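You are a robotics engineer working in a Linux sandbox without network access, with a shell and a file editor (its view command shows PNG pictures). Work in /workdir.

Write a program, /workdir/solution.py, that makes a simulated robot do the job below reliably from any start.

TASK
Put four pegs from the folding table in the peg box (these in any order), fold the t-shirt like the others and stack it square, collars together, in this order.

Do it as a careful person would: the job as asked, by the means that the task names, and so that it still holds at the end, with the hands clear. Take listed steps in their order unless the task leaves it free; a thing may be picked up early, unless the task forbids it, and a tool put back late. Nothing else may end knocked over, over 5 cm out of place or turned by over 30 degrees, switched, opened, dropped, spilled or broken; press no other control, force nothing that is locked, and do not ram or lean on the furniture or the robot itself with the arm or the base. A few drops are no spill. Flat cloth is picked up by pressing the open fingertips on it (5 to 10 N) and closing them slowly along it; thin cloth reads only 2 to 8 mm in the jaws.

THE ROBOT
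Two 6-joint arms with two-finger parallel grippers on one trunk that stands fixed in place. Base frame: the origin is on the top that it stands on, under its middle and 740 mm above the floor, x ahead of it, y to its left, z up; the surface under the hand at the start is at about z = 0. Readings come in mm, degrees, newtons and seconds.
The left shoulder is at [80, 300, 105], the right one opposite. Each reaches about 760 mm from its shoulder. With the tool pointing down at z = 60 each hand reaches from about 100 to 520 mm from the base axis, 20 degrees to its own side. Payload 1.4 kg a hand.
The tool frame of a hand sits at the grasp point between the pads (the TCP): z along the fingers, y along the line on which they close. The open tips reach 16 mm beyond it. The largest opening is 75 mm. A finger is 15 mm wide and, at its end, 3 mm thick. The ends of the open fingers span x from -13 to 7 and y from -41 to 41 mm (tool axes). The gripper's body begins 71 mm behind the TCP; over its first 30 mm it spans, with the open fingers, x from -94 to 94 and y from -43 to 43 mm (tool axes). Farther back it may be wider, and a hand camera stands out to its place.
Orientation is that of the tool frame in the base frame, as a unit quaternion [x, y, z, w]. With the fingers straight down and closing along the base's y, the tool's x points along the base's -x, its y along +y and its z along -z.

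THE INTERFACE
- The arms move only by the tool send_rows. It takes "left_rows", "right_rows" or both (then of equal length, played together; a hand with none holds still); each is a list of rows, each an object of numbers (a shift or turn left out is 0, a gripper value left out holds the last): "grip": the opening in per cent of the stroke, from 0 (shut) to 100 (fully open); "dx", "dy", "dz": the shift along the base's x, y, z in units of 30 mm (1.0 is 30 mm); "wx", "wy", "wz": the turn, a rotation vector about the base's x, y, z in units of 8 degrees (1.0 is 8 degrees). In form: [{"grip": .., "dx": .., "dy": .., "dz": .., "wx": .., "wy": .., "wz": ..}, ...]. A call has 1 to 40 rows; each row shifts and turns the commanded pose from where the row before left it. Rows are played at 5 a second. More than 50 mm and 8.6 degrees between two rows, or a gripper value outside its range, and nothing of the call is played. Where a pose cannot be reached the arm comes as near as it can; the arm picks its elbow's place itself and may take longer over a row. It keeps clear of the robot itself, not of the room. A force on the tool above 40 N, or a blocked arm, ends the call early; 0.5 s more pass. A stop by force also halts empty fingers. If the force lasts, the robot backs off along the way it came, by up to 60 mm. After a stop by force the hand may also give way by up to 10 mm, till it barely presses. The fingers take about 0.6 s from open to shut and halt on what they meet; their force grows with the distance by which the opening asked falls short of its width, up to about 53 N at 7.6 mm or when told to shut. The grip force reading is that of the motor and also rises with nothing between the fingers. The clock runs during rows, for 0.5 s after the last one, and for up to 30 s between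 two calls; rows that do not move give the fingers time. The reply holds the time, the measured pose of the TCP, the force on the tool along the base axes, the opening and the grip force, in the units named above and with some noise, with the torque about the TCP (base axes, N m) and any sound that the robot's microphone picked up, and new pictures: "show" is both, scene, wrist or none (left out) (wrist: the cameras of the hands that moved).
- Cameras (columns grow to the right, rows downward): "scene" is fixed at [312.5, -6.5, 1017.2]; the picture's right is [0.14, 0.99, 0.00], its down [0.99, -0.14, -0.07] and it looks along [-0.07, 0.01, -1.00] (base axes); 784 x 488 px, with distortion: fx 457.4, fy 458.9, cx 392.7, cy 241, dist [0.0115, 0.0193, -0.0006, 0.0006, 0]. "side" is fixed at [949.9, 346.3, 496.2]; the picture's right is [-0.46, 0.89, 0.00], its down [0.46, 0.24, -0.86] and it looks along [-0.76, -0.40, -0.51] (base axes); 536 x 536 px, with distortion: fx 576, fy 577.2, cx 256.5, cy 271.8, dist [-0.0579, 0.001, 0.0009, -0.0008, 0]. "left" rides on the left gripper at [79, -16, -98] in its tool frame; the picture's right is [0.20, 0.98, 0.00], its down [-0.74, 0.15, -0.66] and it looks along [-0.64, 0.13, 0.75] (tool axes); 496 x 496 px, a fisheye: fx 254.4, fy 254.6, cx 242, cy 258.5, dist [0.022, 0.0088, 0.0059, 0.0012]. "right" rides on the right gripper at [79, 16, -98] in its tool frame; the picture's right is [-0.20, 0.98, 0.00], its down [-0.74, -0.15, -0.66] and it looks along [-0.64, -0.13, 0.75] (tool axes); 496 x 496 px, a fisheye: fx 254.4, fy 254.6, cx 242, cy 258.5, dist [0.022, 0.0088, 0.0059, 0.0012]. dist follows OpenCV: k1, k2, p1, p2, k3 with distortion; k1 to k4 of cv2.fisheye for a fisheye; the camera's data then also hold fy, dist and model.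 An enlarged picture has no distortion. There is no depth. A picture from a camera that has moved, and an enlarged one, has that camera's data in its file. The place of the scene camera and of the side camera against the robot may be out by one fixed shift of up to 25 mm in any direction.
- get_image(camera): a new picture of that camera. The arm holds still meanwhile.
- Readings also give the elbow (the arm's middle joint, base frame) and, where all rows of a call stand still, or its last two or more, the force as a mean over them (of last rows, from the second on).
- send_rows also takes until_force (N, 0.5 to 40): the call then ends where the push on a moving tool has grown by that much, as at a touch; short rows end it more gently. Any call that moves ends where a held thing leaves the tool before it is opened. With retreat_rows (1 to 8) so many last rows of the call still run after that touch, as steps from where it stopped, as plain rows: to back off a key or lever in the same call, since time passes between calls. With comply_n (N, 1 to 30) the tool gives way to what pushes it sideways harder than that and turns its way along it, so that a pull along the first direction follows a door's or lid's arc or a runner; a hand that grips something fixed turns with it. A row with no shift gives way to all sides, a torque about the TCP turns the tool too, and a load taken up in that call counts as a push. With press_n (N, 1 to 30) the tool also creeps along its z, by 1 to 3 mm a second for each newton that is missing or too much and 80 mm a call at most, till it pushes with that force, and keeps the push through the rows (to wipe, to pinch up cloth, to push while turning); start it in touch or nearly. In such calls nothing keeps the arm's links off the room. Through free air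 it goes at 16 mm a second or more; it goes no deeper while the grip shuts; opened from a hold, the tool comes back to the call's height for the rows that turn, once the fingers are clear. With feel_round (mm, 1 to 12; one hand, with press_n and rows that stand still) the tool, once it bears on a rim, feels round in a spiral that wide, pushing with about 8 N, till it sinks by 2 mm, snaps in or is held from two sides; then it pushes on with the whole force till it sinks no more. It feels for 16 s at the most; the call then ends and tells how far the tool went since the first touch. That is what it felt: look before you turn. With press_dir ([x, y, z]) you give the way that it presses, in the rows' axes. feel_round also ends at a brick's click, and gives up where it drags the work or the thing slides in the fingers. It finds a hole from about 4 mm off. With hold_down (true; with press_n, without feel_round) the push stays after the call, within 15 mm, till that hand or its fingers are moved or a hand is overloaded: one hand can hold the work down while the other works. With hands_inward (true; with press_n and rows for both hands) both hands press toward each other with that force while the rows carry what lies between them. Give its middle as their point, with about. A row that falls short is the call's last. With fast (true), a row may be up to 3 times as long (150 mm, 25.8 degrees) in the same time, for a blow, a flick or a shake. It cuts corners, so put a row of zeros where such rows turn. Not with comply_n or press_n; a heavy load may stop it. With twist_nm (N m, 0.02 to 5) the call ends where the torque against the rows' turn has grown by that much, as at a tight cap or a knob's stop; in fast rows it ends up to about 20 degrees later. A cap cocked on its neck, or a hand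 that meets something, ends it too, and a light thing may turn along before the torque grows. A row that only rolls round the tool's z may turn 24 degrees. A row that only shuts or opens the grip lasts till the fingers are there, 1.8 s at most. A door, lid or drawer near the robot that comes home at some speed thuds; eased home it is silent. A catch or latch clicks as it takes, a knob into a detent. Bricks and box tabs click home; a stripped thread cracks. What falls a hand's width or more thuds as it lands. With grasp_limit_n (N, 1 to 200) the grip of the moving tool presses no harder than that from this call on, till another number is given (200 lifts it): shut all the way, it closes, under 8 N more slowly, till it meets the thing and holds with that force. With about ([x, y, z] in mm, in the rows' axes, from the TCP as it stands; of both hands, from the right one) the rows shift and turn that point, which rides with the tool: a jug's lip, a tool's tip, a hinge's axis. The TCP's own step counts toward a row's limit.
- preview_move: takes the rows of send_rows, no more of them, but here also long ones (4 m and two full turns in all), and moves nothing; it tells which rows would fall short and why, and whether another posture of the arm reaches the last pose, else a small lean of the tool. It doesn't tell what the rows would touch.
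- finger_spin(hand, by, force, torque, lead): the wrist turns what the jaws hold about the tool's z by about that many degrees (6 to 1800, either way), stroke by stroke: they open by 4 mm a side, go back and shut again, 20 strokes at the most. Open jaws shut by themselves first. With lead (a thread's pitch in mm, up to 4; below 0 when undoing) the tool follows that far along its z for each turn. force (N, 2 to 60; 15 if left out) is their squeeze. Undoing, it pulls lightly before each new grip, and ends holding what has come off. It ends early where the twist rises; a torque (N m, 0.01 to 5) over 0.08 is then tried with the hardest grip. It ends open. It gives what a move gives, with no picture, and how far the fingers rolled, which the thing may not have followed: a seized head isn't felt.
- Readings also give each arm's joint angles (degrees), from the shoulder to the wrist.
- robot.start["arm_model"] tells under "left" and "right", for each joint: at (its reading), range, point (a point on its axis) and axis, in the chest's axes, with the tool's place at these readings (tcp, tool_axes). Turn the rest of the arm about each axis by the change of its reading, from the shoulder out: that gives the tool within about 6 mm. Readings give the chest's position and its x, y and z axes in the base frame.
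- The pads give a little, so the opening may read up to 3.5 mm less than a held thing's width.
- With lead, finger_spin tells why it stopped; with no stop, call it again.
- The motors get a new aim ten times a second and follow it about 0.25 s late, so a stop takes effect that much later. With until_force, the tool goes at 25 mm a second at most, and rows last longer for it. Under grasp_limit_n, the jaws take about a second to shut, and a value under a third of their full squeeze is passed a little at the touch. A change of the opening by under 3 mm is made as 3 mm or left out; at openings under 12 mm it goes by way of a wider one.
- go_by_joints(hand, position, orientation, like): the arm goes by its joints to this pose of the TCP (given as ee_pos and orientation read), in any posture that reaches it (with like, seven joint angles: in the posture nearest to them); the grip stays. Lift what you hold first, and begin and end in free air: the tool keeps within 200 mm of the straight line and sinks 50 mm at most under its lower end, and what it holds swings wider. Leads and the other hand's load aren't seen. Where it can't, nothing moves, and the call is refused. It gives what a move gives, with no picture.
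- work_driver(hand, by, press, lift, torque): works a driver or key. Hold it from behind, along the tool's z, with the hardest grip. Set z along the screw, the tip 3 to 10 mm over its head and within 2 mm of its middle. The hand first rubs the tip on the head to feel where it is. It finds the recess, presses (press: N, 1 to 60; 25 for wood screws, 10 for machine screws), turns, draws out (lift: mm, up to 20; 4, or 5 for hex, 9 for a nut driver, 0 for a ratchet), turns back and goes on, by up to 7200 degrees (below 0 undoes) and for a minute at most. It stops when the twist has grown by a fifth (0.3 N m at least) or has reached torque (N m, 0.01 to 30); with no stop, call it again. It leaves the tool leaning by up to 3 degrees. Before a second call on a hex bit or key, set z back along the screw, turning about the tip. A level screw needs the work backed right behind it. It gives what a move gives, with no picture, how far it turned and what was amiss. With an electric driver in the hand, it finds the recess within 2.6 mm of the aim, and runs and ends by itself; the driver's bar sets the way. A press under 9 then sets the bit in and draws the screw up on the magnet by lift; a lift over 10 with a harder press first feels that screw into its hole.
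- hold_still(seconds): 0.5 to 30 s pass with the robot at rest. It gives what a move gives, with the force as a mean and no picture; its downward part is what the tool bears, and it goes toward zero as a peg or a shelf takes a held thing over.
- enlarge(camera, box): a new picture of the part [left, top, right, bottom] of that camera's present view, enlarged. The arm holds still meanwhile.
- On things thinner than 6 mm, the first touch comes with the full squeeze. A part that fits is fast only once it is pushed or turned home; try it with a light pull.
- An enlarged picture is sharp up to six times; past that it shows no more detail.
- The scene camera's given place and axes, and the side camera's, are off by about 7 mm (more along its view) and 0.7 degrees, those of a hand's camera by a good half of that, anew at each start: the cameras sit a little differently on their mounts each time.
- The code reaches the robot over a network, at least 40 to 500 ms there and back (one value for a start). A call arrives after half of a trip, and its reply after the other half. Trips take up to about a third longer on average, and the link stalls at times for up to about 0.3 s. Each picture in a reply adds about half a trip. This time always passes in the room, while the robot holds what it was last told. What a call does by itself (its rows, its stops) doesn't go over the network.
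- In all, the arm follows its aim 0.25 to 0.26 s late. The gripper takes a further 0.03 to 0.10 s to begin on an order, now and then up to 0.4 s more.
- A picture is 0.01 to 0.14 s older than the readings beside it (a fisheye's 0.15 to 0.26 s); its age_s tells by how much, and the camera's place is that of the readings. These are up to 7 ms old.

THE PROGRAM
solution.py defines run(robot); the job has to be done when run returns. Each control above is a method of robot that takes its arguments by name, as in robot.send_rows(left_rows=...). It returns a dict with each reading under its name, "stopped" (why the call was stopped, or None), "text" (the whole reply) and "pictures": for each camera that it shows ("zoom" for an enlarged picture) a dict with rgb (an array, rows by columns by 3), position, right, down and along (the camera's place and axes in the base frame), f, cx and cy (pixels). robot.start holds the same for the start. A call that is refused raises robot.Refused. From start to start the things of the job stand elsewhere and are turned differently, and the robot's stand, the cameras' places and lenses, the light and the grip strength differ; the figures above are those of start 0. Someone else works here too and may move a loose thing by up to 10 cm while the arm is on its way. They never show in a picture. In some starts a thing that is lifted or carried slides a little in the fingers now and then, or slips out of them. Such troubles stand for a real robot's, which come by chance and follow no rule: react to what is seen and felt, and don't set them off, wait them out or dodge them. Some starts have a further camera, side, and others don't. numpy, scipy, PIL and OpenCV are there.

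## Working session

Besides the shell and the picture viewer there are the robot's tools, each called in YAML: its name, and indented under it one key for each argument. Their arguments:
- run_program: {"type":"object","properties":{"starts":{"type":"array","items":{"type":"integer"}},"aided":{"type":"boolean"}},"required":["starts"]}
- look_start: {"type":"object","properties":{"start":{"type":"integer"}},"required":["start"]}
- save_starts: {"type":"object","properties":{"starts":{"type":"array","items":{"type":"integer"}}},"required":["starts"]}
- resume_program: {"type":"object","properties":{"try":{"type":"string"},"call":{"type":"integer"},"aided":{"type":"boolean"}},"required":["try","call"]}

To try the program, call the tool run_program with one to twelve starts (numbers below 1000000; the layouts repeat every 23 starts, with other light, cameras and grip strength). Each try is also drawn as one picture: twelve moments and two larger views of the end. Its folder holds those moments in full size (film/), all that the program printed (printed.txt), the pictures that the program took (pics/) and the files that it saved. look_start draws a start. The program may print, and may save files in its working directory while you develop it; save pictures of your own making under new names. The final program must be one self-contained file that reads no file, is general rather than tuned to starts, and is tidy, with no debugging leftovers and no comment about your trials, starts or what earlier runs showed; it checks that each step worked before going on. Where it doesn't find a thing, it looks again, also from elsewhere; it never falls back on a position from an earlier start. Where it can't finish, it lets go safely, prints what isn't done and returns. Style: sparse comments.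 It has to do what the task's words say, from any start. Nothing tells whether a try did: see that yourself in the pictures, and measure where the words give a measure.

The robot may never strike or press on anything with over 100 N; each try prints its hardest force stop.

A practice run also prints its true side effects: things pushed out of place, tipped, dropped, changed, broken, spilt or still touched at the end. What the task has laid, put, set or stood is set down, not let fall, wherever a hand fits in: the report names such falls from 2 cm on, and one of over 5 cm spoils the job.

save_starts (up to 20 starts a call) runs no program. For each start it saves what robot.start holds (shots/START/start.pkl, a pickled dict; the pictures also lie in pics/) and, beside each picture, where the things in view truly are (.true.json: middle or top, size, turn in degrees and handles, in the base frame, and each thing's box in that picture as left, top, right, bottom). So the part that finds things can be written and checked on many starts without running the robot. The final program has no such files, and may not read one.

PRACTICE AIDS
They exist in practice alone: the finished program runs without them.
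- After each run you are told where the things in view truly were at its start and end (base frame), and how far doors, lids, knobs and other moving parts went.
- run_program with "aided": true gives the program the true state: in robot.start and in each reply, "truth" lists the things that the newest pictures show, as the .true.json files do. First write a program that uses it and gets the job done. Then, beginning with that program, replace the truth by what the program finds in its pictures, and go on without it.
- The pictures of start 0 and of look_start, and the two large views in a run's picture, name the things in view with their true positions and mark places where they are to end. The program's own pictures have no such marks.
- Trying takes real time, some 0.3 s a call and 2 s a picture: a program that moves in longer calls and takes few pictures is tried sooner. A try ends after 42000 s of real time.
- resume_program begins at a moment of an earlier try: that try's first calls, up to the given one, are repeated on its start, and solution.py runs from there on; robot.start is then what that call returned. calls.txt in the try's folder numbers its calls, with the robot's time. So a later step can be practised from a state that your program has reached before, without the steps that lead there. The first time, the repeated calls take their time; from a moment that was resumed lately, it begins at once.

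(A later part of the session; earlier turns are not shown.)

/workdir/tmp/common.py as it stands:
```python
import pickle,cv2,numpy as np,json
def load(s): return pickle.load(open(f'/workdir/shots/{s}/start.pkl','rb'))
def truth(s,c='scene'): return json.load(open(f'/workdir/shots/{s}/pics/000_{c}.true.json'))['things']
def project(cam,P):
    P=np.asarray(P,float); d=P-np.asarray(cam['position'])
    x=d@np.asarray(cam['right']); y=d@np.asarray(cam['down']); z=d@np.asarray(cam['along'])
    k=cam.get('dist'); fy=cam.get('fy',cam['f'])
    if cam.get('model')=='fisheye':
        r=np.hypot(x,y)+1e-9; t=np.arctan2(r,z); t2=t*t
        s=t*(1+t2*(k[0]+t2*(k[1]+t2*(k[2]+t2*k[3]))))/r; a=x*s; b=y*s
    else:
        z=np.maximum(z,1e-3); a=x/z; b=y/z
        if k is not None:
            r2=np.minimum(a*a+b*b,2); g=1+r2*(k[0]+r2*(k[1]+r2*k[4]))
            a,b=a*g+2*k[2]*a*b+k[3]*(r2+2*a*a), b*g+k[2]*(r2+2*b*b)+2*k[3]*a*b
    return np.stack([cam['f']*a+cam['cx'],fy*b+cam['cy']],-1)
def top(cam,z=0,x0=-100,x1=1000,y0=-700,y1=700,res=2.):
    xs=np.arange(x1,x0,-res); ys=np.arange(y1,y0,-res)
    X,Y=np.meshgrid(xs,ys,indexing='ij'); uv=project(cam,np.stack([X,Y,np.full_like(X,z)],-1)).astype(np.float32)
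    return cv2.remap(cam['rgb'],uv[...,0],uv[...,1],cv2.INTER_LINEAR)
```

run_program:
  starts: [0,2,4,6,9,11,13,20]
  aided: true

```text
start 0: the program ran to its end; ended at 89 s after 27 calls; force stops 0; side effects: line tee is still touched; picture: runs/004_start0/film.png
truly, at the start (base frame, mm): peg middle [189.0, 29.0, 8.0], turned 142.0 degrees; peg box inside top [347.0, -200.0, 5.0], turned 114.0 degrees; peg middle [554.0, -69.0, 8.0], turned -40.0 degrees; peg middle [578.0, 158.0, 8.0], turned -72.0 degrees; peg middle [144.0, -233.0, 8.0], turned -85.0 degrees; blue t-shirt middle [329.0, 135.0, 32.0], its own corners (two of the hem, then the upper outer ends) [[345.0, 146.0, 21.0], [324.0, 149.0, 1.0], [315.0, 74.0, 1.0], [295.0, 238.0, 7.0]], the middle of its top edge [266.0, 134.0, 1.0], 19% lying open; folded yellow t-shirt middle [452.0, 347.0, 31.0], turned 84.0 degrees; folded red t-shirt middle [442.0, 361.0, 10.0], turned 81.0 degrees; peg box middle [347.0, -200.0, 20.0], turned 114.0 degrees
truly, at the end (base frame, mm): peg middle [189.0, 29.0, 8.0], turned 142.0 degrees; peg box inside top [347.0, -200.0, 5.0], turned 114.0 degrees; peg middle [554.0, -69.0, 8.0], turned -40.0 degrees; peg middle [578.0, 158.0, 8.0], turned -72.0 degrees; peg middle [144.0, -233.0, 8.0], turned -85.0 degrees; blue t-shirt middle [363.0, -24.0, 529.0], its own corners (two of the hem, then the upper outer ends) [[383.0, -52.0, 535.0], [416.0, 17.0, 397.0], [374.0, -76.0, 419.0], [378.0, -50.0, 458.0]], the middle of its top edge [322.0, -37.0, 490.0], 13% lying open
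ft hand): the force on the tool changed by as much as was asked; the commanded pose now lies on the row's line, as far along as the tool got"]
     left [199.9 -99.9  47.9] err [-0.1  0.1  0. ] [-0.2  0.1 -0.1] F [-1.0, 1.7, -1.0] w 0.0
1792 +4 send_rows off t=33.1 []
     left [ 201.6 -100.3  176.6] err [ 1.6 -0.3 -3.4] [0.2 0.2 0.1] F [0.2, 0.8, -2.1] w 74.8
1809 +17 send_rows park t=39.8 []
     left [129.4 620.2 228.6] err [-0.6  0.2 -1.4] [ 0.1 -0.1 -0.3] F [0.8, 4.7, 3.9] w 74.8
1819 +10 send_rows cal t=43.2 []
     right [ 349.1 -249.8  189.9] err [-0.9  0.2 -0.1] [ 0.3 -0.5  0.3] F [1.9, 0.6, 1.8] w 75.0
1828 +9 send_rows cal t=46.2 []
     right [ 228.6 -100.2  150. ] err [-1.4 -0.2  0. ] [ 0.7 -0.3 -0.1] F [-2.0, -0.4, -0.9] w 75.0
1840 +12 send_rows cal t=49.9 []
     right [ 418.8 -121.5  152.8] err [-1.2 -1.5  2.8] [-0.1 -0.7  0.6] F [4.4, 1.5, 3.2] w 75.0
1848 +9 send_rows cal t=53.3 []
     right [558.3 -61.1 175.3] err [-1.7 -1.1  5.3] [ 0.4 -0.8  0. ] F [-0.8, 0.0, 0.4] w 75.0
1858 +10 send_rows cal t=56.7 []
     right [329.4 118.6 168.8] err [-0.6 -1.4 -1.2] [0.1 0.5 0.3] F [0.8, 1.3, 0.4] w 75.0
1867 +9 send_rows cal t=60.5 []
     right [ 300.8 -200.4  378.4] err [ 0.8 -0.4 -1.6] [-0.5 -0.3  0.5] F [-0.4, 0.6, -1.8] w 75.0
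1879 +12 send_rows hover t=64.0 []
     right [ 199.3 -120.    46.8] err [-0.7  0.   1.8] [ 0.8 -0.3  0.2] F [-0.4, 0.5, 1.4] w 0.0
1887 +8 send_rows touch t=66.6 ["stopped in row 8 (right hand): the force on the tool changed by as much as was asked; the commanded pose now lies on the row's line, as far along as the tool got"]
     right [ 198.6 -121.1   17.8] err [-1.4 -1.1  0. ] [0.6 0.  0.2] F [0.8, 1.0, 0.3] w 0.0
1891 +5 send_rows off t=68.6 []
     right [ 199.7 -120.9  178.1] err [-0.3 -0.9 -1.9] [ 0.  -0.1  0.4] F [-2.1, -3.3, -3.8] w 75.0
1902 +11 send_rows park t=73.4 []
     right [ 129.5 -619.4  229. ] err [-0.5  0.6 -1. ] [-0.4  0.2  0.5] F [-1.2, 6.9, -7.0] w 75.0
1914 +12 send_rows over t=77.5 []
     left [326.8 135.8 178.8] err [-2.2  0.8 -1.2] [-0.2 -0.  -0.1] F [5.5, -3.4, 4.0] w 74.8
1933 +19 send_rows down t=79.1 []
     left [327.4 135.9  62.1] err [-1.6  0.9  2.1] [-0.5 -0.3 -0.5] F [3.2, -3.0, 2.4] w 74.8
2078 +145 send_rows shut t=82.2 []
     left [326.7 136.8  60. ] err [-2.3  1.8  0. ] [-0.1  0.  -0.5] F [-0.2, -0.4, -0.1] w 8.3
2262 +184 send_rows lift t=87.6 []
     left [331.1   2.4 591.2] err [ 1.1  2.4 -8.8] [1.7 0.7 0.6] F [-1.1, 1.0, -3.6] w 8.0
2282 +20 get_image  t=None ['taken']

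start 2: the program ran to its end; ended at 91 s after 33 calls; force stops 0; side effects: line tee is still touched; picture: runs/004_start2/film.png
truly, at the start (base frame, mm): peg middle [596.0, 15.0, 8.0], turned -105.0 degrees; peg box inside top [157.0, -148.0, 5.0], turned 161.0 degrees; peg middle [453.0, -97.0, 8.0], turned 24.0 degrees; peg middle [353.0, -66.0, 8.0], turned 59.0 degrees; peg middle [515.0, -178.0, 8.0], turned 97.0 degrees; blue t-shirt middle [387.0, 179.0, 32.0], its own corners (two of the hem, then the upper outer ends) [[401.0, 193.0, 21.0], [380.0, 191.0, 1.0], [391.0, 116.0, 1.0], [327.0, 268.0, 7.0]], the middle of its top edge [328.0, 160.0, 1.0], 19% lying open; folded yellow t-shirt middle [491.0, 451.0, 31.0], turned 87.0 degrees; folded red t-shirt middle [482.0, 463.0, 10.0], turned 84.0 degrees; peg box middle [157.0, -148.0, 20.0], turned 161.0 degrees
truly, at the end (base frame, mm): peg middle [596.0, 15.0, 8.0], turned -105.0 degrees; peg box inside top [157.0, -148.0, 5.0], turned 161.0 degrees; peg middle [453.0, -97.0, 8.0], turned 24.0 degrees; peg middle [353.0, -66.0, 8.0], turned 59.0 degrees; peg middle [515.0, -178.0, 8.0], turned 97.0 degrees; blue t-shirt middle [370.0, -19.0, 506.0], its own corners (two of the hem, then the upper outer ends) [[401.0, -41.0, 505.0], [390.0, -40.0, 378.0], [417.0, -66.0, 352.0], [381.0, -44.0, 450.0]], the middle of its top edge [338.0, -60.0, 495.0], 13% lying open; peg box middle [157.0, -148.0, 20.0], turned 161.0 degrees
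  3.4] [ 0.6 -0.5 -0.2] F [-1.2, -0.7, -0.9] w 74.9
1862 +7 send_rows cal t=55.8 []
     right [330.7 118.8 171.6] err [ 0.7 -1.2  1.6] [0.3 0.2 0.2] F [-0.7, -1.6, -1.6] w 74.9
1870 +8 send_rows cal t=59.0 []
     right [ 301.3 -199.2  381.3] err [1.3 0.8 1.3] [-0.2 -0.6  0.2] F [0.0, 0.9, -0.8] w 74.9
1882 +12 send_rows hover t=62.9 []
     right [198.8   1.6  48.8] err [-1.2  1.6  3.8] [ 0.6 -0.3 -0. ] F [1.2, 1.9, 0.7] w 0.0
1889 +7 send_rows touch t=65.1 ["stopped in row 8 (right hand): the force on the tool changed by as much as was asked; the commanded pose now lies on the row's line, as far along as the tool got"]
     right [ 2.014e+02 -2.000e-01  1.970e+01] err [ 1.4 -0.2  0. ] [ 0.5 -0.2  0.1] F [0.7, 1.3, 0.4] w 0.0
1893 +4 send_rows off t=66.7 []
     right [202.6  -1.8 178. ] err [ 2.6 -1.8 -2. ] [ 0.3 -0.4  0.3] F [4.0, 7.9, 3.5] w 74.9
1902 +10 send_rows hover t=70.3 []
     right [201.4 100.6  48. ] err [1.4 0.6 3. ] [ 0.4 -0.6  0.3] F [0.1, 0.3, -0.3] w 0.0
1907 +5 send_rows touch t=71.2 ["stopped in row 1 (right hand): the force on the tool changed by as much as was asked; the commanded pose now lies on the row's line, as far along as the tool got"]
     right [201.6 100.   47. ] err [1.6 0.  0. ] [ 0.4 -0.6  0.2] F [0.5, -0.2, -1.0] w 0.0
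1911 +3 send_rows off t=72.4 []
     right [201.5 100.4 177.2] err [ 1.5  0.4 -2.8] [-0.4 -0.6  0.2] F [3.9, 7.0, 3.8] w 74.9
unreachable right [ 167.33333333 -236.          203.33333333  -42.28802465    9.33333333]
unreachable right [ 162.66666667 -284.          206.66666667  -47.00202157   10.66666667]
unreachable right [ 158.         -332.          210.          -51.71601849   12.        ]
1917 +7 send_rows park t=74.6 ['right hand out of reach, approached as far as the arm can: row 8 (row 8: joint 4 at its end (1 is at the shoulder); short by 5.0 mm and 1.0 degrees)']
     right [ 172.4 -209.3  198.5] err [ 42.4 410.7 -31.5] [22.3 -4.2 43. ] F [0.2, 2.1, 0.9] w 74.9
1927 +10 send_rows over t=78.2 []
     left [386.6 176.6 181.4] err [-0.4 -2.4  1.4] [-0.4  0.2 -0.2] F [-8.4, 4.2, -6.7] w 74.9
1951 +24 send_rows down t=79.5 []
     left [387.7 179.3  63.3] err [0.7 0.3 3.3] [-0.4 -0.1 -0.3] F [0.9, -1.3, 1.5] w 74.9
2192 +240 send_rows shut t=85.7 []
     left [387.2 180.8  61.3] err [0.2 1.8 1.3] [ 0.   0.  -0.3] F [-0.2, -0.1, 0.4] w 7.7
2348 +156 send_rows lift t=90.9 []
     left [336.4   0.8 594.4] err [ 6.4  0.8 -5.6] [1.4 0.7 0.6] F [-0.1, 0.6, -1.9] w 7.4
2353 +5 get_image  t=None ['taken']

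start 4: the program ran to its end; ended at 77 s after 27 calls; force stops 0; side effects: line tee is still touched; picture: runs/004_start4/film.png
truly, at the start (base frame, mm): peg middle [287.0, -275.0, 8.0], turned 127.0 degrees; peg box inside top [248.0, 8.0, 5.0], turned 121.0 degrees; peg middle [490.0, -218.0, 8.0], turned -20.0 degrees; peg middle [422.0, 99.0, 8.0], turned -76.0 degrees; peg middle [391.0, -265.0, 8.0], turned -149.0 degrees; blue t-shirt middle [465.0, -107.0, 33.0], its own corners (two of the hem, then the upper outer ends) [[474.0, -125.0, 21.0], [479.0, -104.0, 1.0], [405.0, -90.0, 1.0], [569.0, -79.0, 7.0]], the middle of its top edge [467.0, -44.0, 1.0], 20% lying open; peg box middle [248.0, 8.0, 20.0], turned 121.0 degrees; folded yellow t-shirt middle [681.0, -121.0, 31.0], turned -20.0 degrees; folded red t-shirt middle [689.0, -115.0, 10.0], turned -23.0 degrees
truly, at the end (base frame, mm): peg middle [287.0, -275.0, 8.0], turned 127.0 degrees; peg box inside top [248.0, 8.0, 5.0], turned 121.0 degrees; peg middle [490.0, -218.0, 8.0], turned -20.0 degrees; peg middle [422.0, 99.0, 8.0], turned -76.0 degrees; peg middle [391.0, -265.0, 8.0], turned -149.0 degrees; blue t-shirt middle [342.0, 15.0, 486.0], its own corners (two of the hem, then the upper outer ends) [[379.0, 2.0, 525.0], [407.0, -7.0, 396.0], [347.0, 28.0, 282.0], [381.0, 69.0, 485.0]], the middle of its top edge [348.0, 97.0, 393.0], 11% lying open
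 (left hand): the force on the tool changed by as much as was asked; the commanded pose now lies on the row's line, as far along as the tool got"]
     left [479.7 229.8  47.1] err [-0.3 -0.2  0. ] [-0.  -0.1 -0.1] F [-1.2, 0.5, -0.5] w 0.0
1825 +4 send_rows off t=28.4 []
     left [479.5 231.4 178.4] err [-0.5  1.4 -1.6] [0.2 0.5 0.1] F [-10.9, 2.0, -7.8] w 74.6
1834 +9 send_rows hover t=31.6 []
     left [250.8 202.5  45.6] err [0.8 2.5 0.6] [-0.3 -0.2  0.1] F [4.2, 0.0, 1.7] w 0.0
1842 +8 send_rows touch t=33.9 ["stopped in row 8 (left hand): the force on the tool changed by as much as was asked; the commanded pose now lies on the row's line, as far along as the tool got"]
     left [248.3 202.   16.2] err [-1.7  2.   0. ] [-0.2  0.3 -0. ] F [0.6, 1.1, 0.3] w 0.0
1845 +4 send_rows off t=35.5 []
     left [248.1 199.9 176.4] err [-1.9 -0.1 -3.6] [ 0.1  0.1 -0.1] F [-3.5, 0.5, -5.8] w 74.9
1850 +5 send_rows park t=37.9 []
     left [129.7 619.1 229.2] err [-0.3 -0.9 -0.8] [-0.1 -0.1  0.1] F [-0.8, -6.6, -6.5] w 74.9
1859 +9 send_rows cal t=41.1 []
     right [ 349.4 -251.9  192.4] err [-0.6 -1.9  2.4] [-0.  -0.3  0.1] F [-0.9, -1.0, -1.2] w 74.9
1867 +7 send_rows cal t=43.7 []
     right [ 229.2 -101.6  154.5] err [-0.8 -1.6  4.5] [ 0.8 -0.5 -0.2] F [-0.8, -0.2, -0.7] w 74.9
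1875 +8 send_rows cal t=47.0 []
     right [ 417.9 -121.4  152.4] err [-2.1 -1.4  2.4] [-0.4 -0.4  0.7] F [0.3, 0.6, 1.4] w 74.9
1882 +8 send_rows cal t=50.0 []
     right [558.5 -62.7 174.6] err [-1.5 -2.7  4.6] [ 0.3 -0.3 -0.1] F [-3.1, -1.5, -1.3] w 74.9
1889 +7 send_rows cal t=52.9 []
     right [329.4 120.2 172.7] err [-0.6  0.2  2.7] [0.5 0.3 0.2] F [-2.1, -1.9, -2.0] w 74.9
1899 +10 send_rows cal t=56.3 []
     right [ 302.7 -200.9  381.8] err [ 2.7 -0.9  1.8] [-0.4 -0.8  0.2] F [0.0, 1.6, -1.5] w 74.9
1907 +8 send_rows park t=60.0 []
     right [ 132.3 -622.2  231.8] err [ 2.3 -2.2  1.8] [-0.4 -0.3  0.4] F [0.3, 6.6, -7.5] w 74.9
1916 +9 send_rows over t=64.0 []
     right [ 465.2 -108.3  184. ] err [ 0.2 -1.3  4. ] [ 0.4 -0.3 -0.1] F [-10.8, -4.7, -7.3] w 74.9
1937 +21 send_rows down t=65.4 []
     right [ 465.3 -106.7   68.8] err [0.3 0.3 8.8] [ 0.6 -0.9  0.2] F [2.0, 0.7, 3.3] w 74.9
2173 +235 send_rows shut t=71.7 []
     right [ 465.1 -107.8   64. ] err [ 0.1 -0.8  4. ] [ 0.2 -0.6  0.1] F [1.9, 0.2, 0.6] w 8.1
2304 +131 send_rows lift t=76.5 []
     right [332.1  -2.2 596.2] err [ 2.1 -2.2 -3.8] [-1.1  0.7 -0.7] F [3.1, 0.7, 7.6] w 7.8
2311 +7 get_image  t=None ['taken']

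start 6: the program ran to its end; ended at 99 s after 33 calls; force stops 0; side effects: line tee is still touched; picture: runs/004_start6/film.png
truly, at the start (base frame, mm): peg middle [481.0, -453.0, 8.0], turned -8.0 degrees; peg box inside top [330.0, -231.0, 5.0], turned -18.0 degrees; peg middle [535.0, -223.0, 8.0], turned -99.0 degrees; peg middle [570.0, -400.0, 8.0], turned -8.0 degrees; peg middle [287.0, -455.0, 8.0], turned 75.0 degrees; blue t-shirt middle [365.0, -1.0, 32.0], its own corners (two of the hem, then the upper outer ends) [[385.0, 1.0, 21.0], [367.0, 14.0, 1.0], [327.0, -51.0, 1.0], [377.0, 106.0, 7.0]], the middle of its top edge [307.0, 24.0, 1.0], 20% lying open; folded yellow t-shirt middle [395.0, 228.0, 31.0], turned 97.0 degrees; folded red t-shirt middle [381.0, 230.0, 10.0], turned 94.0 degrees; peg box middle [330.0, -231.0, 20.0], turned -18.0 degrees
truly, at the end (base frame, mm): peg middle [481.0, -453.0, 8.0], turned -8.0 degrees; peg box inside top [330.0, -231.0, 5.0], turned -18.0 degrees; peg middle [535.0, -223.0, 8.0], turned -99.0 degrees; peg middle [570.0, -400.0, 8.0], turned -8.0 degrees; peg middle [287.0, -455.0, 8.0], turned 75.0 degrees; blue t-shirt middle [358.0, 34.0, 512.0], its own corners (two of the hem, then the upper outer ends) [[358.0, 45.0, 565.0], [383.0, 97.0, 454.0], [404.0, 58.0, 324.0], [305.0, 79.0, 473.0]], the middle of its top edge [335.0, 52.0, 401.0], 9% lying open
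-0.4 -2.5] [-0.   0.3  0.1] F [-1.7, -0.7, -1.8] w 74.9
1834 +10 send_rows cal t=49.5 []
     right [229.9 -98.9 146.8] err [-0.1  1.1 -3.2] [ 0.  -0.4 -0.1] F [-0.2, -1.1, -1.2] w 74.9
1846 +12 send_rows cal t=53.0 []
     right [ 418.3 -121.3  151.4] err [-1.7 -1.3  1.4] [-0.1  0.3  0.6] F [-1.0, 0.0, -0.2] w 74.9
1855 +9 send_rows cal t=56.1 []
     right [558.8 -60.6 172.7] err [-1.2 -0.6  2.7] [-0.1  0.1 -0.1] F [-1.1, -1.2, -0.9] w 74.9
1863 +8 send_rows cal t=59.3 []
     right [328.6 120.5 167.6] err [-1.4  0.5 -2.4] [-0.1  0.2 -0.1] F [-3.6, -5.0, -3.4] w 74.9
1872 +9 send_rows cal t=62.9 []
     right [ 302.1 -198.4  374. ] err [ 2.1  1.6 -6. ] [-0.4  0.   0.2] F [0.2, 1.5, -0.4] w 74.9
1880 +8 send_rows hover t=67.0 []
     right [202.4  98.1  44.1] err [ 2.4 -1.9 -0.9] [-0.2 -0.3  0.3] F [-0.9, 0.2, 1.0] w 0.0
1884 +4 send_rows touch t=68.3 ["stopped in row 2 (right hand): the force on the tool changed by as much as was asked; the commanded pose now lies on the row's line, as far along as the tool got"]
     right [201.4  97.3  40.9] err [ 1.4 -2.7  0. ] [-0.4 -0.2  0.3] F [0.5, -0.4, -0.2] w 0.0
1889 +4 send_rows off t=69.9 []
     right [201.2  98.  179.7] err [ 1.2 -2.  -0.3] [-0.4 -0.1  0.2] F [3.3, 8.6, 3.9] w 74.9
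1902 +13 send_rows hover t=75.0 []
     right [557.9   1.1  52.7] err [-2.1  1.1  7.7] [0.2 0.1 0.3] F [9.9, 4.8, 0.8] w 0.0
1908 +6 send_rows touch t=76.5 ["stopped in row 3 (right hand): the force on the tool changed by as much as was asked; the commanded pose now lies on the row's line, as far along as the tool got"]
     right [ 5.598e+02 -3.000e-01  4.710e+01] err [-0.2 -0.3  0. ] [ 1.2 -1.5  0.2] F [6.5, 3.1, 0.6] w 0.0
1912 +5 send_rows off t=78.0 []
     right [561.9  -2.3 175.8] err [ 1.9 -2.3 -4.2] [ 0.5 -1.   0.1] F [-9.3, -4.4, -5.5] w 74.9
1922 +10 send_rows park t=81.9 []
     right [ 130.3 -621.8  230.9] err [ 0.3 -1.8  0.9] [ 0.  -1.8  0.9] F [0.1, 5.2, -5.3] w 74.9
1934 +12 send_rows over t=86.2 []
     right [363.4  -5.7 180.5] err [-1.6 -4.7  0.5] [1.3 1.4 0.5] F [4.3, 4.4, 4.3] w 74.9
1960 +25 send_rows down t=87.8 []
     right [361.3  -4.6  62.1] err [-3.7 -3.6  2.1] [1.7 1.1 0.1] F [1.5, 0.4, 2.2] w 74.9
2215 +256 send_rows shut t=94.1 []
     right [361.9  -3.   62.4] err [-3.1 -2.   2.4] [1.7 0.8 0.2] F [0.3, 0.4, 0.4] w 7.0
2337 +121 send_rows lift t=98.5 []
     right [3.347e+02 3.000e-01 5.890e+02] err [  4.7   0.3 -11. ] [-1.6  1.   1.6] F [0.0, -0.4, -0.6] w 6.4
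2349 +12 get_image  t=None ['taken']

start 9: the program ran to its end; ended at 91 s after 30 calls; force stops 0; side effects: line tee is still touched; picture: runs/004_start9/film.png
truly, at the start (base frame, mm): peg middle [525.0, 157.0, 8.0], turned 69.0 degrees; peg box inside top [507.0, -87.0, 5.0], turned 109.0 degrees; peg middle [133.0, 139.0, 8.0], turned 97.0 degrees; peg middle [319.0, -63.0, 8.0], turned -124.0 degrees; peg middle [293.0, -223.0, 8.0], turned 59.0 degrees; blue t-shirt middle [333.0, 111.0, 32.0], its own corners (two of the hem, then the upper outer ends) [[352.0, 112.0, 21.0], [335.0, 125.0, 1.0], [291.0, 64.0, 1.0], [351.0, 217.0, 7.0]], the middle of its top edge [276.0, 139.0, 1.0], 19% lying open; folded yellow t-shirt middle [408.0, 436.0, 31.0], turned 102.0 degrees; folded red t-shirt middle [395.0, 435.0, 10.0], turned 99.0 degrees; peg box middle [507.0, -87.0, 20.0], turned 109.0 degrees
truly, at the end (base frame, mm): peg middle [525.0, 157.0, 8.0], turned 69.0 degrees; peg box inside top [507.0, -87.0, 5.0], turned 109.0 degrees; peg middle [133.0, 139.0, 8.0], turned 97.0 degrees; peg middle [319.0, -63.0, 8.0], turned -124.0 degrees; peg middle [293.0, -223.0, 8.0], turned 59.0 degrees; blue t-shirt middle [362.0, -28.0, 545.0], its own corners (two of the hem, then the upper outer ends) [[381.0, -57.0, 567.0], [407.0, -15.0, 432.0], [367.0, -87.0, 421.0], [379.0, -65.0, 483.0]], the middle of its top edge [351.0, -20.0, 484.0], 12% lying open
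r [-0.7 -0.4 -0.2] [ 0.1 -0.3  0. ] F [-2.0, -0.2, -1.5] w 75.0
1818 +9 send_rows cal t=44.1 []
     right [232.2 -99.2 149.5] err [ 2.2  0.8 -0.5] [ 0.8 -0.4  0.1] F [0.2, -2.1, -1.6] w 75.0
1828 +10 send_rows cal t=47.7 []
     right [ 418.5 -120.8  150.6] err [-1.5 -0.8  0.6] [-0.6 -0.2  0.5] F [-2.0, -0.6, -1.6] w 75.0
1838 +10 send_rows cal t=51.0 []
     right [561.4 -59.9 169.1] err [ 1.4  0.1 -0.9] [-0.1 -0.1 -0.1] F [10.6, 4.3, 3.8] w 75.0
1848 +10 send_rows cal t=54.2 []
     right [329.7 120.4 168.8] err [-0.3  0.4 -1.2] [-0.1  0.4  0.1] F [5.2, 7.7, 4.9] w 75.0
1857 +9 send_rows cal t=57.8 []
     right [ 301.6 -199.6  378.5] err [ 1.6  0.4 -1.5] [-0.3 -0.6  0. ] F [-0.2, 1.0, -1.6] w 75.0
1864 +7 send_rows hover t=61.3 []
     right [ 401.7 -231.8   49.3] err [ 1.7 -1.8  4.3] [ 0.2 -0.7  0.3] F [-0.2, 0.4, 0.7] w 0.0
1872 +8 send_rows touch t=63.9 ["stopped in row 9 (right hand): the force on the tool changed by as much as was asked; the commanded pose now lies on the row's line, as far along as the tool got"]
     right [ 400.1 -231.6   15.6] err [ 0.1 -1.6  0. ] [ 0.1 -0.3  0.3] F [-4.5, -0.2, -0.3] w 0.0
1877 +5 send_rows off t=65.7 []
     right [ 402.6 -230.1  177.7] err [ 2.6 -0.1 -2.3] [ 0.  -0.5  0.2] F [7.8, 1.1, 3.3] w 75.0
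1885 +8 send_rows hover t=68.5 []
     right [ 203.3 -120.9   44.1] err [ 3.3 -0.9 -0.9] [ 0.1 -0.2  0.1] F [0.6, 1.3, 0.6] w 0.0
1892 +6 send_rows touch t=70.8 ["stopped in row 7 (right hand): the force on the tool changed by as much as was asked; the commanded pose now lies on the row's line, as far along as the tool got"]
     right [ 200.7 -120.7   18.2] err [ 0.7 -0.7  0. ] [-0.3  0.2  0.2] F [-2.3, -4.4, -0.5] w 0.0
1896 +5 send_rows off t=72.6 []
     right [ 201.9 -120.7  177.1] err [ 1.9 -0.7 -2.9] [-0.5 -0.5  0.2] F [-3.8, -1.7, -4.8] w 75.0
1905 +9 send_rows park t=76.3 []
     right [ 134.  -619.2  231.3] err [4.  0.8 1.3] [-0.3 -0.1  0.6] F [-1.8, 7.6, -7.6] w 75.0
1915 +10 send_rows over t=80.7 []
     left [329.5 113.8 179. ] err [-3.5  2.8 -1. ] [-0.4 -0.2  0.1] F [2.5, -2.3, 2.7] w 75.0
1937 +22 send_rows down t=82.2 []
     left [329.  110.8  61.4] err [-4.  -0.2  1.4] [-0.2 -0.2 -0.2] F [1.6, -0.3, 2.9] w 75.0
2085 +148 send_rows shut t=85.3 []
     left [328.  112.1  59.3] err [-5.   1.1 -0.7] [-0.1 -0.1 -0.2] F [-0.4, 0.4, -0.4] w 8.2
2261 +176 send_rows lift t=90.5 []
     left [330.2   2.4 590.8] err [ 0.2  2.4 -9.2] [1.2 0.9 1.1] F [1.3, 0.2, 0.8] w 8.1
2275 +14 get_image  t=None ['taken']

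start 11: the program ran to its end; ended at 91 s after 30 calls; force stops 0; side effects: line tee is still touched; picture: runs/004_start11/film.png
truly, at the start (base frame, mm): peg middle [513.0, -254.0, 8.0], turned 125.0 degrees; peg box inside top [275.0, -20.0, 5.0], turned 93.0 degrees; peg middle [390.0, 167.0, 8.0], turned -151.0 degrees; peg middle [142.0, 140.0, 8.0], turned -156.0 degrees; peg middle [181.0, -95.0, 8.0], turned -81.0 degrees; blue t-shirt middle [458.0, -80.0, 32.0], its own corners (two of the hem, then the upper outer ends) [[472.0, -94.0, 21.0], [470.0, -72.0, 1.0], [395.0, -84.0, 1.0], [547.0, -20.0, 7.0]], the middle of its top edge [439.0, -21.0, 1.0], 19% lying open; peg box middle [275.0, -20.0, 20.0], turned 93.0 degrees; folded yellow t-shirt middle [691.0, -65.0, 31.0], turned -14.0 degrees; folded red t-shirt middle [702.0, -57.0, 10.0], turned -17.0 degrees
truly, at the end (base frame, mm): peg middle [513.0, -254.0, 8.0], turned 125.0 degrees; peg box inside top [275.0, -20.0, 5.0], turned 93.0 degrees; peg middle [390.0, 167.0, 8.0], turned -151.0 degrees; peg middle [142.0, 140.0, 8.0], turned -156.0 degrees; peg middle [181.0, -95.0, 8.0], turned -81.0 degrees; blue t-shirt middle [359.0, 14.0, 507.0], its own corners (two of the hem, then the upper outer ends) [[382.0, 9.0, 557.0], [424.0, -1.0, 419.0], [374.0, 15.0, 290.0], [414.0, 39.0, 545.0]], the middle of its top edge [373.0, 99.0, 429.0], 10% lying open
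tool changed by as much as was asked; the commanded pose now lies on the row's line, as far along as the tool got"]
     left [248.6 200.5  15. ] err [-1.4  0.5  0. ] [-0.3  0.3  0.1] F [-0.2, -0.4, 1.1] w 0.0
1817 +5 send_rows off t=41.0 []
     left [250.3 201.3 176.3] err [ 0.3  1.3 -3.7] [0.4 0.2 0. ] F [-1.6, 0.0, -4.3] w 75.0
1823 +7 send_rows park t=43.8 []
     left [127.1 623.1 228.7] err [-2.9  3.1 -1.3] [-0.1 -0.2 -0.2] F [0.3, 6.0, 4.9] w 75.0
1834 +10 send_rows cal t=47.2 []
     right [ 350.1 -252.8  190.6] err [ 0.1 -2.8  0.6] [ 0.2 -0.2  0.3] F [-1.6, -0.8, -1.4] w 75.0
1844 +10 send_rows cal t=50.2 []
     right [ 232.8 -100.7  148.6] err [ 2.8 -0.7 -1.4] [ 0.7 -0.3  0.1] F [-2.3, -4.1, -0.5] w 75.0
1853 +10 send_rows cal t=54.0 []
     right [ 418.9 -121.8  151.3] err [-1.1 -1.8  1.3] [-0.4 -0.5  0.7] F [2.0, 0.6, 2.0] w 75.0
1861 +8 send_rows cal t=57.4 []
     right [562.1 -64.7 173.2] err [ 2.1 -4.7  3.2] [ 0.1 -0.4 -0.1] F [8.8, 3.3, 4.8] w 75.0
1870 +9 send_rows cal t=60.8 []
     right [332.5 117.4 171.1] err [ 2.5 -2.6  1.1] [0.5 0.1 0. ] F [-1.4, -2.0, -0.6] w 75.0
1881 +11 send_rows cal t=64.7 []
     right [ 301.8 -203.2  379.7] err [ 1.8 -3.2 -0.3] [-0.6 -0.6  0.2] F [-0.9, 1.0, -4.5] w 75.0
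1888 +7 send_rows hover t=68.3 []
     right [ 252.7 -202.1   44.9] err [ 2.7 -2.1 -0.1] [-0.  -0.5  0.1] F [0.1, 1.3, -0.2] w 0.0
1895 +7 send_rows touch t=71.0 ["stopped in row 8 (right hand): the force on the tool changed by as much as was asked; the commanded pose now lies on the row's line, as far along as the tool got"]
     right [ 251.6 -203.4   16.7] err [ 1.6 -3.4  0. ] [-0.2 -0.1  0.3] F [-0.6, 0.8, -0.5] w 0.0
1900 +4 send_rows off t=72.9 []
     right [ 252.  -203.5  178. ] err [ 2.  -3.5 -2. ] [-0.  -0.3  0.4] F [-2.8, -1.9, -3.5] w 74.8
1909 +10 send_rows park t=77.0 []
     right [ 131.1 -619.4  227.1] err [ 1.1  0.6 -2.9] [-0.3  0.4  0.6] F [0.5, 2.2, -0.9] w 74.8
1920 +11 send_rows over t=81.1 []
     right [459.1 -83.5 178.5] err [ 1.1 -3.5 -1.5] [ 0.1 -0.1  0.1] F [-9.8, -6.1, -6.7] w 74.8
1944 +24 send_rows down t=82.8 []
     right [459.3 -83.3  60.3] err [ 1.3 -3.3  0.3] [ 0.  -0.5  0.4] F [-1.2, 0.2, 1.3] w 74.8
2113 +170 send_rows shut t=85.8 []
     right [460.  -83.   59.3] err [ 2.  -3.  -0.7] [ 0.3 -0.7  0.4] F [1.1, -0.5, 0.6] w 6.8
2316 +203 send_rows lift t=90.5 []
     right [3.379e+02 4.000e-01 5.888e+02] err [  7.9   0.4 -11.2] [-1.5  0.5 -0.7] F [1.7, -0.5, 2.0] w 6.6
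2345 +29 get_image  t=None ['taken']

start 13: the program ran to its end; ended at 97 s after 33 calls; force stops 0; side effects: line tee is still touched; picture: runs/004_start13/film.png
truly, at the start (base frame, mm): peg middle [561.0, 28.0, 8.0], turned -163.0 degrees; peg box inside top [453.0, -420.0, 5.0], turned 73.0 degrees; peg middle [218.0, -246.0, 8.0], turned 29.0 degrees; peg middle [251.0, -353.0, 8.0], turned -21.0 degrees; peg middle [149.0, -409.0, 8.0], turned 160.0 degrees; blue t-shirt middle [420.0, -86.0, 32.0], its own corners (two of the hem, then the upper outer ends) [[438.0, -80.0, 21.0], [419.0, -72.0, 1.0], [393.0, -143.0, 1.0], [410.0, 20.0, 7.0]], the middle of its top edge [358.0, -74.0, 1.0], 20% lying open; folded yellow t-shirt middle [367.0, 257.0, 31.0], turned 86.0 degrees; folded red t-shirt middle [357.0, 269.0, 10.0], turned 83.0 degrees; peg box middle [453.0, -420.0, 20.0], turned 73.0 degrees
truly, at the end (base frame, mm): peg middle [561.0, 28.0, 8.0], turned -163.0 degrees; peg box inside top [453.0, -420.0, 5.0], turned 73.0 degrees; peg middle [218.0, -246.0, 8.0], turned 29.0 degrees; peg middle [251.0, -353.0, 8.0], turned -21.0 degrees; peg middle [149.0, -409.0, 8.0], turned 160.0 degrees; blue t-shirt middle [365.0, 32.0, 525.0], its own corners (two of the hem, then the upper outer ends) [[387.0, 39.0, 562.0], [423.0, 90.0, 439.0], [375.0, 10.0, 341.0], [354.0, 80.0, 483.0]], the middle of its top edge [346.0, 47.0, 452.0], 12% lying open; folded yellow t-shirt middle [367.0, 257.0, 31.0], turned 86.0 degrees; folded red t-shirt middle [357.0, 269.0, 10.0], turned 83.0 degrees
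2  192.8] err [ 1.2 -1.2  2.8] [ 0.1 -0.3  0. ] F [-2.1, -0.4, -1.5] w 74.9
1833 +10 send_rows cal t=46.5 []
     right [ 230.3 -100.9  153.5] err [ 0.3 -0.9  3.5] [ 0.5 -0.3  0.1] F [-1.5, -1.1, -1.7] w 74.9
1844 +11 send_rows cal t=50.1 []
     right [ 420.1 -121.7  154.4] err [ 0.1 -1.7  4.4] [-0.4 -0.4  0.5] F [-9.1, -3.4, -4.8] w 74.9
1852 +8 send_rows cal t=53.2 []
     right [560.3 -61.2 174.1] err [ 0.3 -1.2  4.1] [ 0.2 -0.3  0.1] F [-5.6, -2.9, -2.5] w 74.9
1859 +7 send_rows cal t=56.3 []
     right [330.9 120.  168.6] err [ 0.9  0.  -1.4] [0.1 0.2 0.1] F [2.0, 2.6, 1.2] w 74.9
1869 +9 send_rows cal t=59.9 []
     right [ 303.1 -198.9  382.1] err [3.1 1.1 2.1] [-0.5 -0.3  0.5] F [1.6, -1.0, 2.2] w 74.9
1881 +12 send_rows hover t=64.0 []
     right [203.4  -0.   49.9] err [ 3.4 -0.   4.9] [ 0.7 -0.2  0.3] F [-0.3, 0.5, 1.3] w 0.0
1887 +6 send_rows touch t=66.5 ["stopped in row 8 (right hand): the force on the tool changed by as much as was asked; the commanded pose now lies on the row's line, as far along as the tool got"]
     right [202.3  -1.5  20.1] err [ 2.3 -1.5  0. ] [ 0.5 -0.1  0.3] F [-1.7, -3.9, -0.3] w 0.0
1892 +5 send_rows off t=68.2 []
     right [203.2  -2.7 177.4] err [ 3.2 -2.7 -2.6] [ 0.4 -0.2  0.2] F [0.8, 1.4, 0.1] w 74.9
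1905 +14 send_rows hover t=72.8 []
     right [498.9  98.4  46.5] err [-1.1 -1.6  1.5] [ 0.1 -0.4  0.2] F [10.7, 7.8, 2.8] w 0.0
1911 +6 send_rows touch t=74.0 ["stopped in row 2 (right hand): the force on the tool changed by as much as was asked; the commanded pose now lies on the row's line, as far along as the tool got"]
     right [498.3  99.1  45. ] err [-1.7 -0.9  0. ] [ 1.4 -1.7  0.2] F [-12.4, -10.2, -2.8] w 0.0
1916 +5 send_rows off t=75.5 []
     right [503.2 100.2 176. ] err [ 3.2  0.2 -4. ] [ 0.6 -1.5  0.1] F [9.3, 5.9, 2.7] w 74.9
1929 +13 send_rows park t=79.9 []
     right [ 132.3 -620.3  228.8] err [ 2.3 -0.3 -1.2] [-0.5 -2.2  0.9] F [0.0, 7.9, -7.2] w 74.9
1941 +13 send_rows over t=83.8 []
     right [421.3 -89.1 179.9] err [ 1.3 -3.1 -0.1] [2.  0.3 0.4] F [-9.6, -7.4, -7.5] w 74.9
1968 +27 send_rows down t=85.4 []
     right [421.7 -86.8  61. ] err [ 1.7 -0.8  1. ] [2.3 0.2 0.2] F [8.5, 6.0, 3.1] w 74.9
2197 +229 send_rows shut t=91.7 []
     right [420.6 -86.2  59.5] err [ 0.6 -0.2 -0.5] [2.2 0.2 0.1] F [0.2, -0.3, 1.0] w 7.9
2349 +152 send_rows lift t=96.4 []
     right [336.8   1.9 589.9] err [  6.8   1.9 -10.1] [-1.  -0.1  1.3] F [0.3, -0.7, -1.0] w 7.9
2363 +15 get_image  t=None ['taken']

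start 20: the program ran to its end; ended at 79 s after 27 calls; force stops 0; side effects: line tee is still touched; picture: runs/004_start20/film.png
truly, at the start (base frame, mm): peg middle [172.0, -129.0, 8.0], turned 119.0 degrees; peg box inside top [385.0, -177.0, 5.0], turned -160.0 degrees; peg middle [151.0, -249.0, 8.0], turned 154.0 degrees; peg middle [436.0, -35.0, 8.0], turned -152.0 degrees; peg middle [481.0, 128.0, 8.0], turned -119.0 degrees; blue t-shirt middle [264.0, 95.0, 32.0], its own corners (two of the hem, then the upper outer ends) [[281.0, 104.0, 21.0], [260.0, 108.0, 1.0], [250.0, 33.0, 1.0], [232.0, 197.0, 7.0]], the middle of its top edge [202.0, 94.0, 1.0], 19% lying open; folded yellow t-shirt middle [363.0, 375.0, 31.0], turned 79.0 degrees; folded red t-shirt middle [355.0, 389.0, 10.0], turned 77.0 degrees; peg box middle [385.0, -177.0, 20.0], turned -160.0 degrees
truly, at the end (base frame, mm): peg middle [172.0, -129.0, 8.0], turned 119.0 degrees; peg box inside top [385.0, -177.0, 5.0], turned -160.0 degrees; peg middle [151.0, -249.0, 8.0], turned 154.0 degrees; peg middle [436.0, -35.0, 8.0], turned -152.0 degrees; peg middle [481.0, 128.0, 8.0], turned -119.0 degrees; blue t-shirt middle [373.0, -31.0, 528.0], its own corners (two of the hem, then the upper outer ends) [[377.0, -48.0, 557.0], [409.0, -18.0, 417.0], [392.0, -84.0, 382.0], [351.0, -8.0, 467.0]], the middle of its top edge [327.0, -65.0, 498.0], 13% lying open
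hand): the force on the tool changed by as much as was asked; the commanded pose now lies on the row's line, as far along as the tool got"]
     left [558.3   3.3  41.9] err [-1.7  3.3  0. ] [-1.8 -3.1  0.2] F [4.2, -2.9, 0.2] w 0.0
1828 +3 send_rows off t=28.9 []
     left [559.2   4.  180. ] err [-0.8  4.   0. ] [-1.6 -2.8  0.3] F [-2.2, 0.5, -3.0] w 75.0
1838 +11 send_rows park t=33.2 []
     left [130.3 623.7 233.1] err [0.3 3.7 3.1] [ 4.1 -0.9 -0. ] F [1.3, -1.1, -0.6] w 75.0
1849 +11 send_rows cal t=36.5 []
     right [ 347.9 -250.7  192.4] err [-2.1 -0.7  2.4] [-0.1 -0.5  0.1] F [-3.1, -0.1, -1.7] w 75.0
1856 +7 send_rows cal t=39.0 []
     right [228.8 -99.5 150.9] err [-1.2  0.5  0.9] [ 0.2 -0.3  0.1] F [-1.0, -2.6, -1.9] w 75.0
1866 +10 send_rows cal t=42.5 []
     right [ 417.  -121.3  152.2] err [-3.  -1.3  2.2] [-0.7 -0.2  0.6] F [-7.1, -2.8, -4.1] w 75.0
1874 +7 send_rows cal t=45.5 []
     right [558.1 -62.2 175.2] err [-1.9 -2.2  5.2] [ 0.1 -0.3 -0.2] F [-3.6, -1.5, -2.1] w 75.0
1881 +8 send_rows cal t=48.5 []
     right [327.1 119.  168.5] err [-2.9 -1.  -1.5] [-0.2  0.1  0.2] F [0.0, -0.5, -0.7] w 75.0
1890 +9 send_rows cal t=51.9 []
     right [ 299.9 -202.2  381. ] err [-0.1 -2.2  1. ] [-0.6 -0.4  0.3] F [-0.9, -0.2, -3.4] w 75.0
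1896 +6 send_rows hover t=55.1 []
     right [559.4  -3.5  47.8] err [-0.6 -3.5  2.8] [-0.1 -0.2 -0. ] F [11.5, 7.6, 2.4] w 0.0
1901 +4 send_rows touch t=56.1 ["stopped in row 2 (right hand): the force on the tool changed by as much as was asked; the commanded pose now lies on the row's line, as far along as the tool got"]
     right [558.8  -2.7  46.9] err [-1.2 -2.7  0. ] [ 1.3 -3.2 -0.1] F [-2.5, -1.9, -1.5] w 0.0
1904 +4 send_rows off t=57.6 []
     right [557.3  -1.7 176.3] err [-2.7 -1.7 -3.7] [ 0.6 -1.7 -0. ] F [-7.1, -4.5, -4.1] w 75.0
1913 +9 send_rows park t=61.8 []
     right [ 129.4 -622.   227.7] err [-0.6 -2.  -2.3] [-2.4 -0.2  0. ] F [-0.6, 7.0, -6.4] w 75.0
1923 +10 send_rows over t=66.1 []
     left [264.3 100.  182.9] err [0.3 5.  2.9] [-2.9 -2.8  0.6] F [-2.8, 5.0, -5.0] w 75.0
1944 +21 send_rows down t=67.5 []
     left [262.8  98.2  65.5] err [-1.2  3.2  5.5] [-3.3 -3.2  0.1] F [1.5, -0.7, 2.8] w 75.0
2196 +252 send_rows shut t=73.8 []
     left [263.   99.4  63.3] err [-1.   4.4  3.3] [-3.1 -2.9 -0. ] F [0.2, -0.8, -0.1] w 7.2
2341 +145 send_rows lift t=78.8 []
     left [333.2   4.4 594.2] err [ 3.2  4.4 -5.8] [-2.  -2.   0.4] F [-0.4, 0.1, 0.2] w 7.0
2351 +10 get_image  t=None ['taken']
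```

```bash
cd /workdir/runs; for d in */; do echo $d $(head -1 $d/printed.txt | cut -c1-20) $(grep -E '^[0-9]+ \+' $d/printed.txt | tail -1 | cut -c1-40); done
```

```text
003_start0/ dict_keys(['stopped'
004_start0/ 1691 +3 send_rows up 2282 +20 get_image t=None ['taken']
004_start11/ 1692 +4 send_rows up 2345 +29 get_image t=None ['taken']
004_start13/ 1691 +3 send_rows up 2363 +15 get_image t=None ['taken']
004_start2/ 1688 +4 send_rows up 2353 +5 get_image t=None ['taken']
004_start20/ 1739 +3 send_rows up 2351 +10 get_image t=None ['taken']
004_start4/ 1740 +3 send_rows up 2311 +7 get_image t=None ['taken']
004_start6/ 1684 +4 send_rows up 2349 +12 get_image t=None ['taken']
004_start9/ 1687 +4 send_rows up 2275 +14 get_image t=None ['taken']
```

```bash
cd /workdir
python3 - <<'E'
import cv2,glob,numpy as np
ims=[]
for s in (0,4,6,11):
    d=f'runs/004_start{s}/pics/'
    a=cv2.imread(sorted(glob.glob(d+'*side.png'))[-1]); b=cv2.imread(sorted(glob.glob(d+'*scene.png'))[-1])
    w=sorted(glob.glob(d+'*left.png')+glob.glob(d+'*right.png'))[-1]; c=cv2.imread(w)
    ims.append(np.hstack([cv2.resize(i,(int(i.shape[1]*300/i.shape[0]),300),interpolation=cv2.INTER_AREA) for i in (a,b,c)]))
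cv2.imwrite('tmp/a.png',np.vstack(ims))
E
```

```text
(no output)
```

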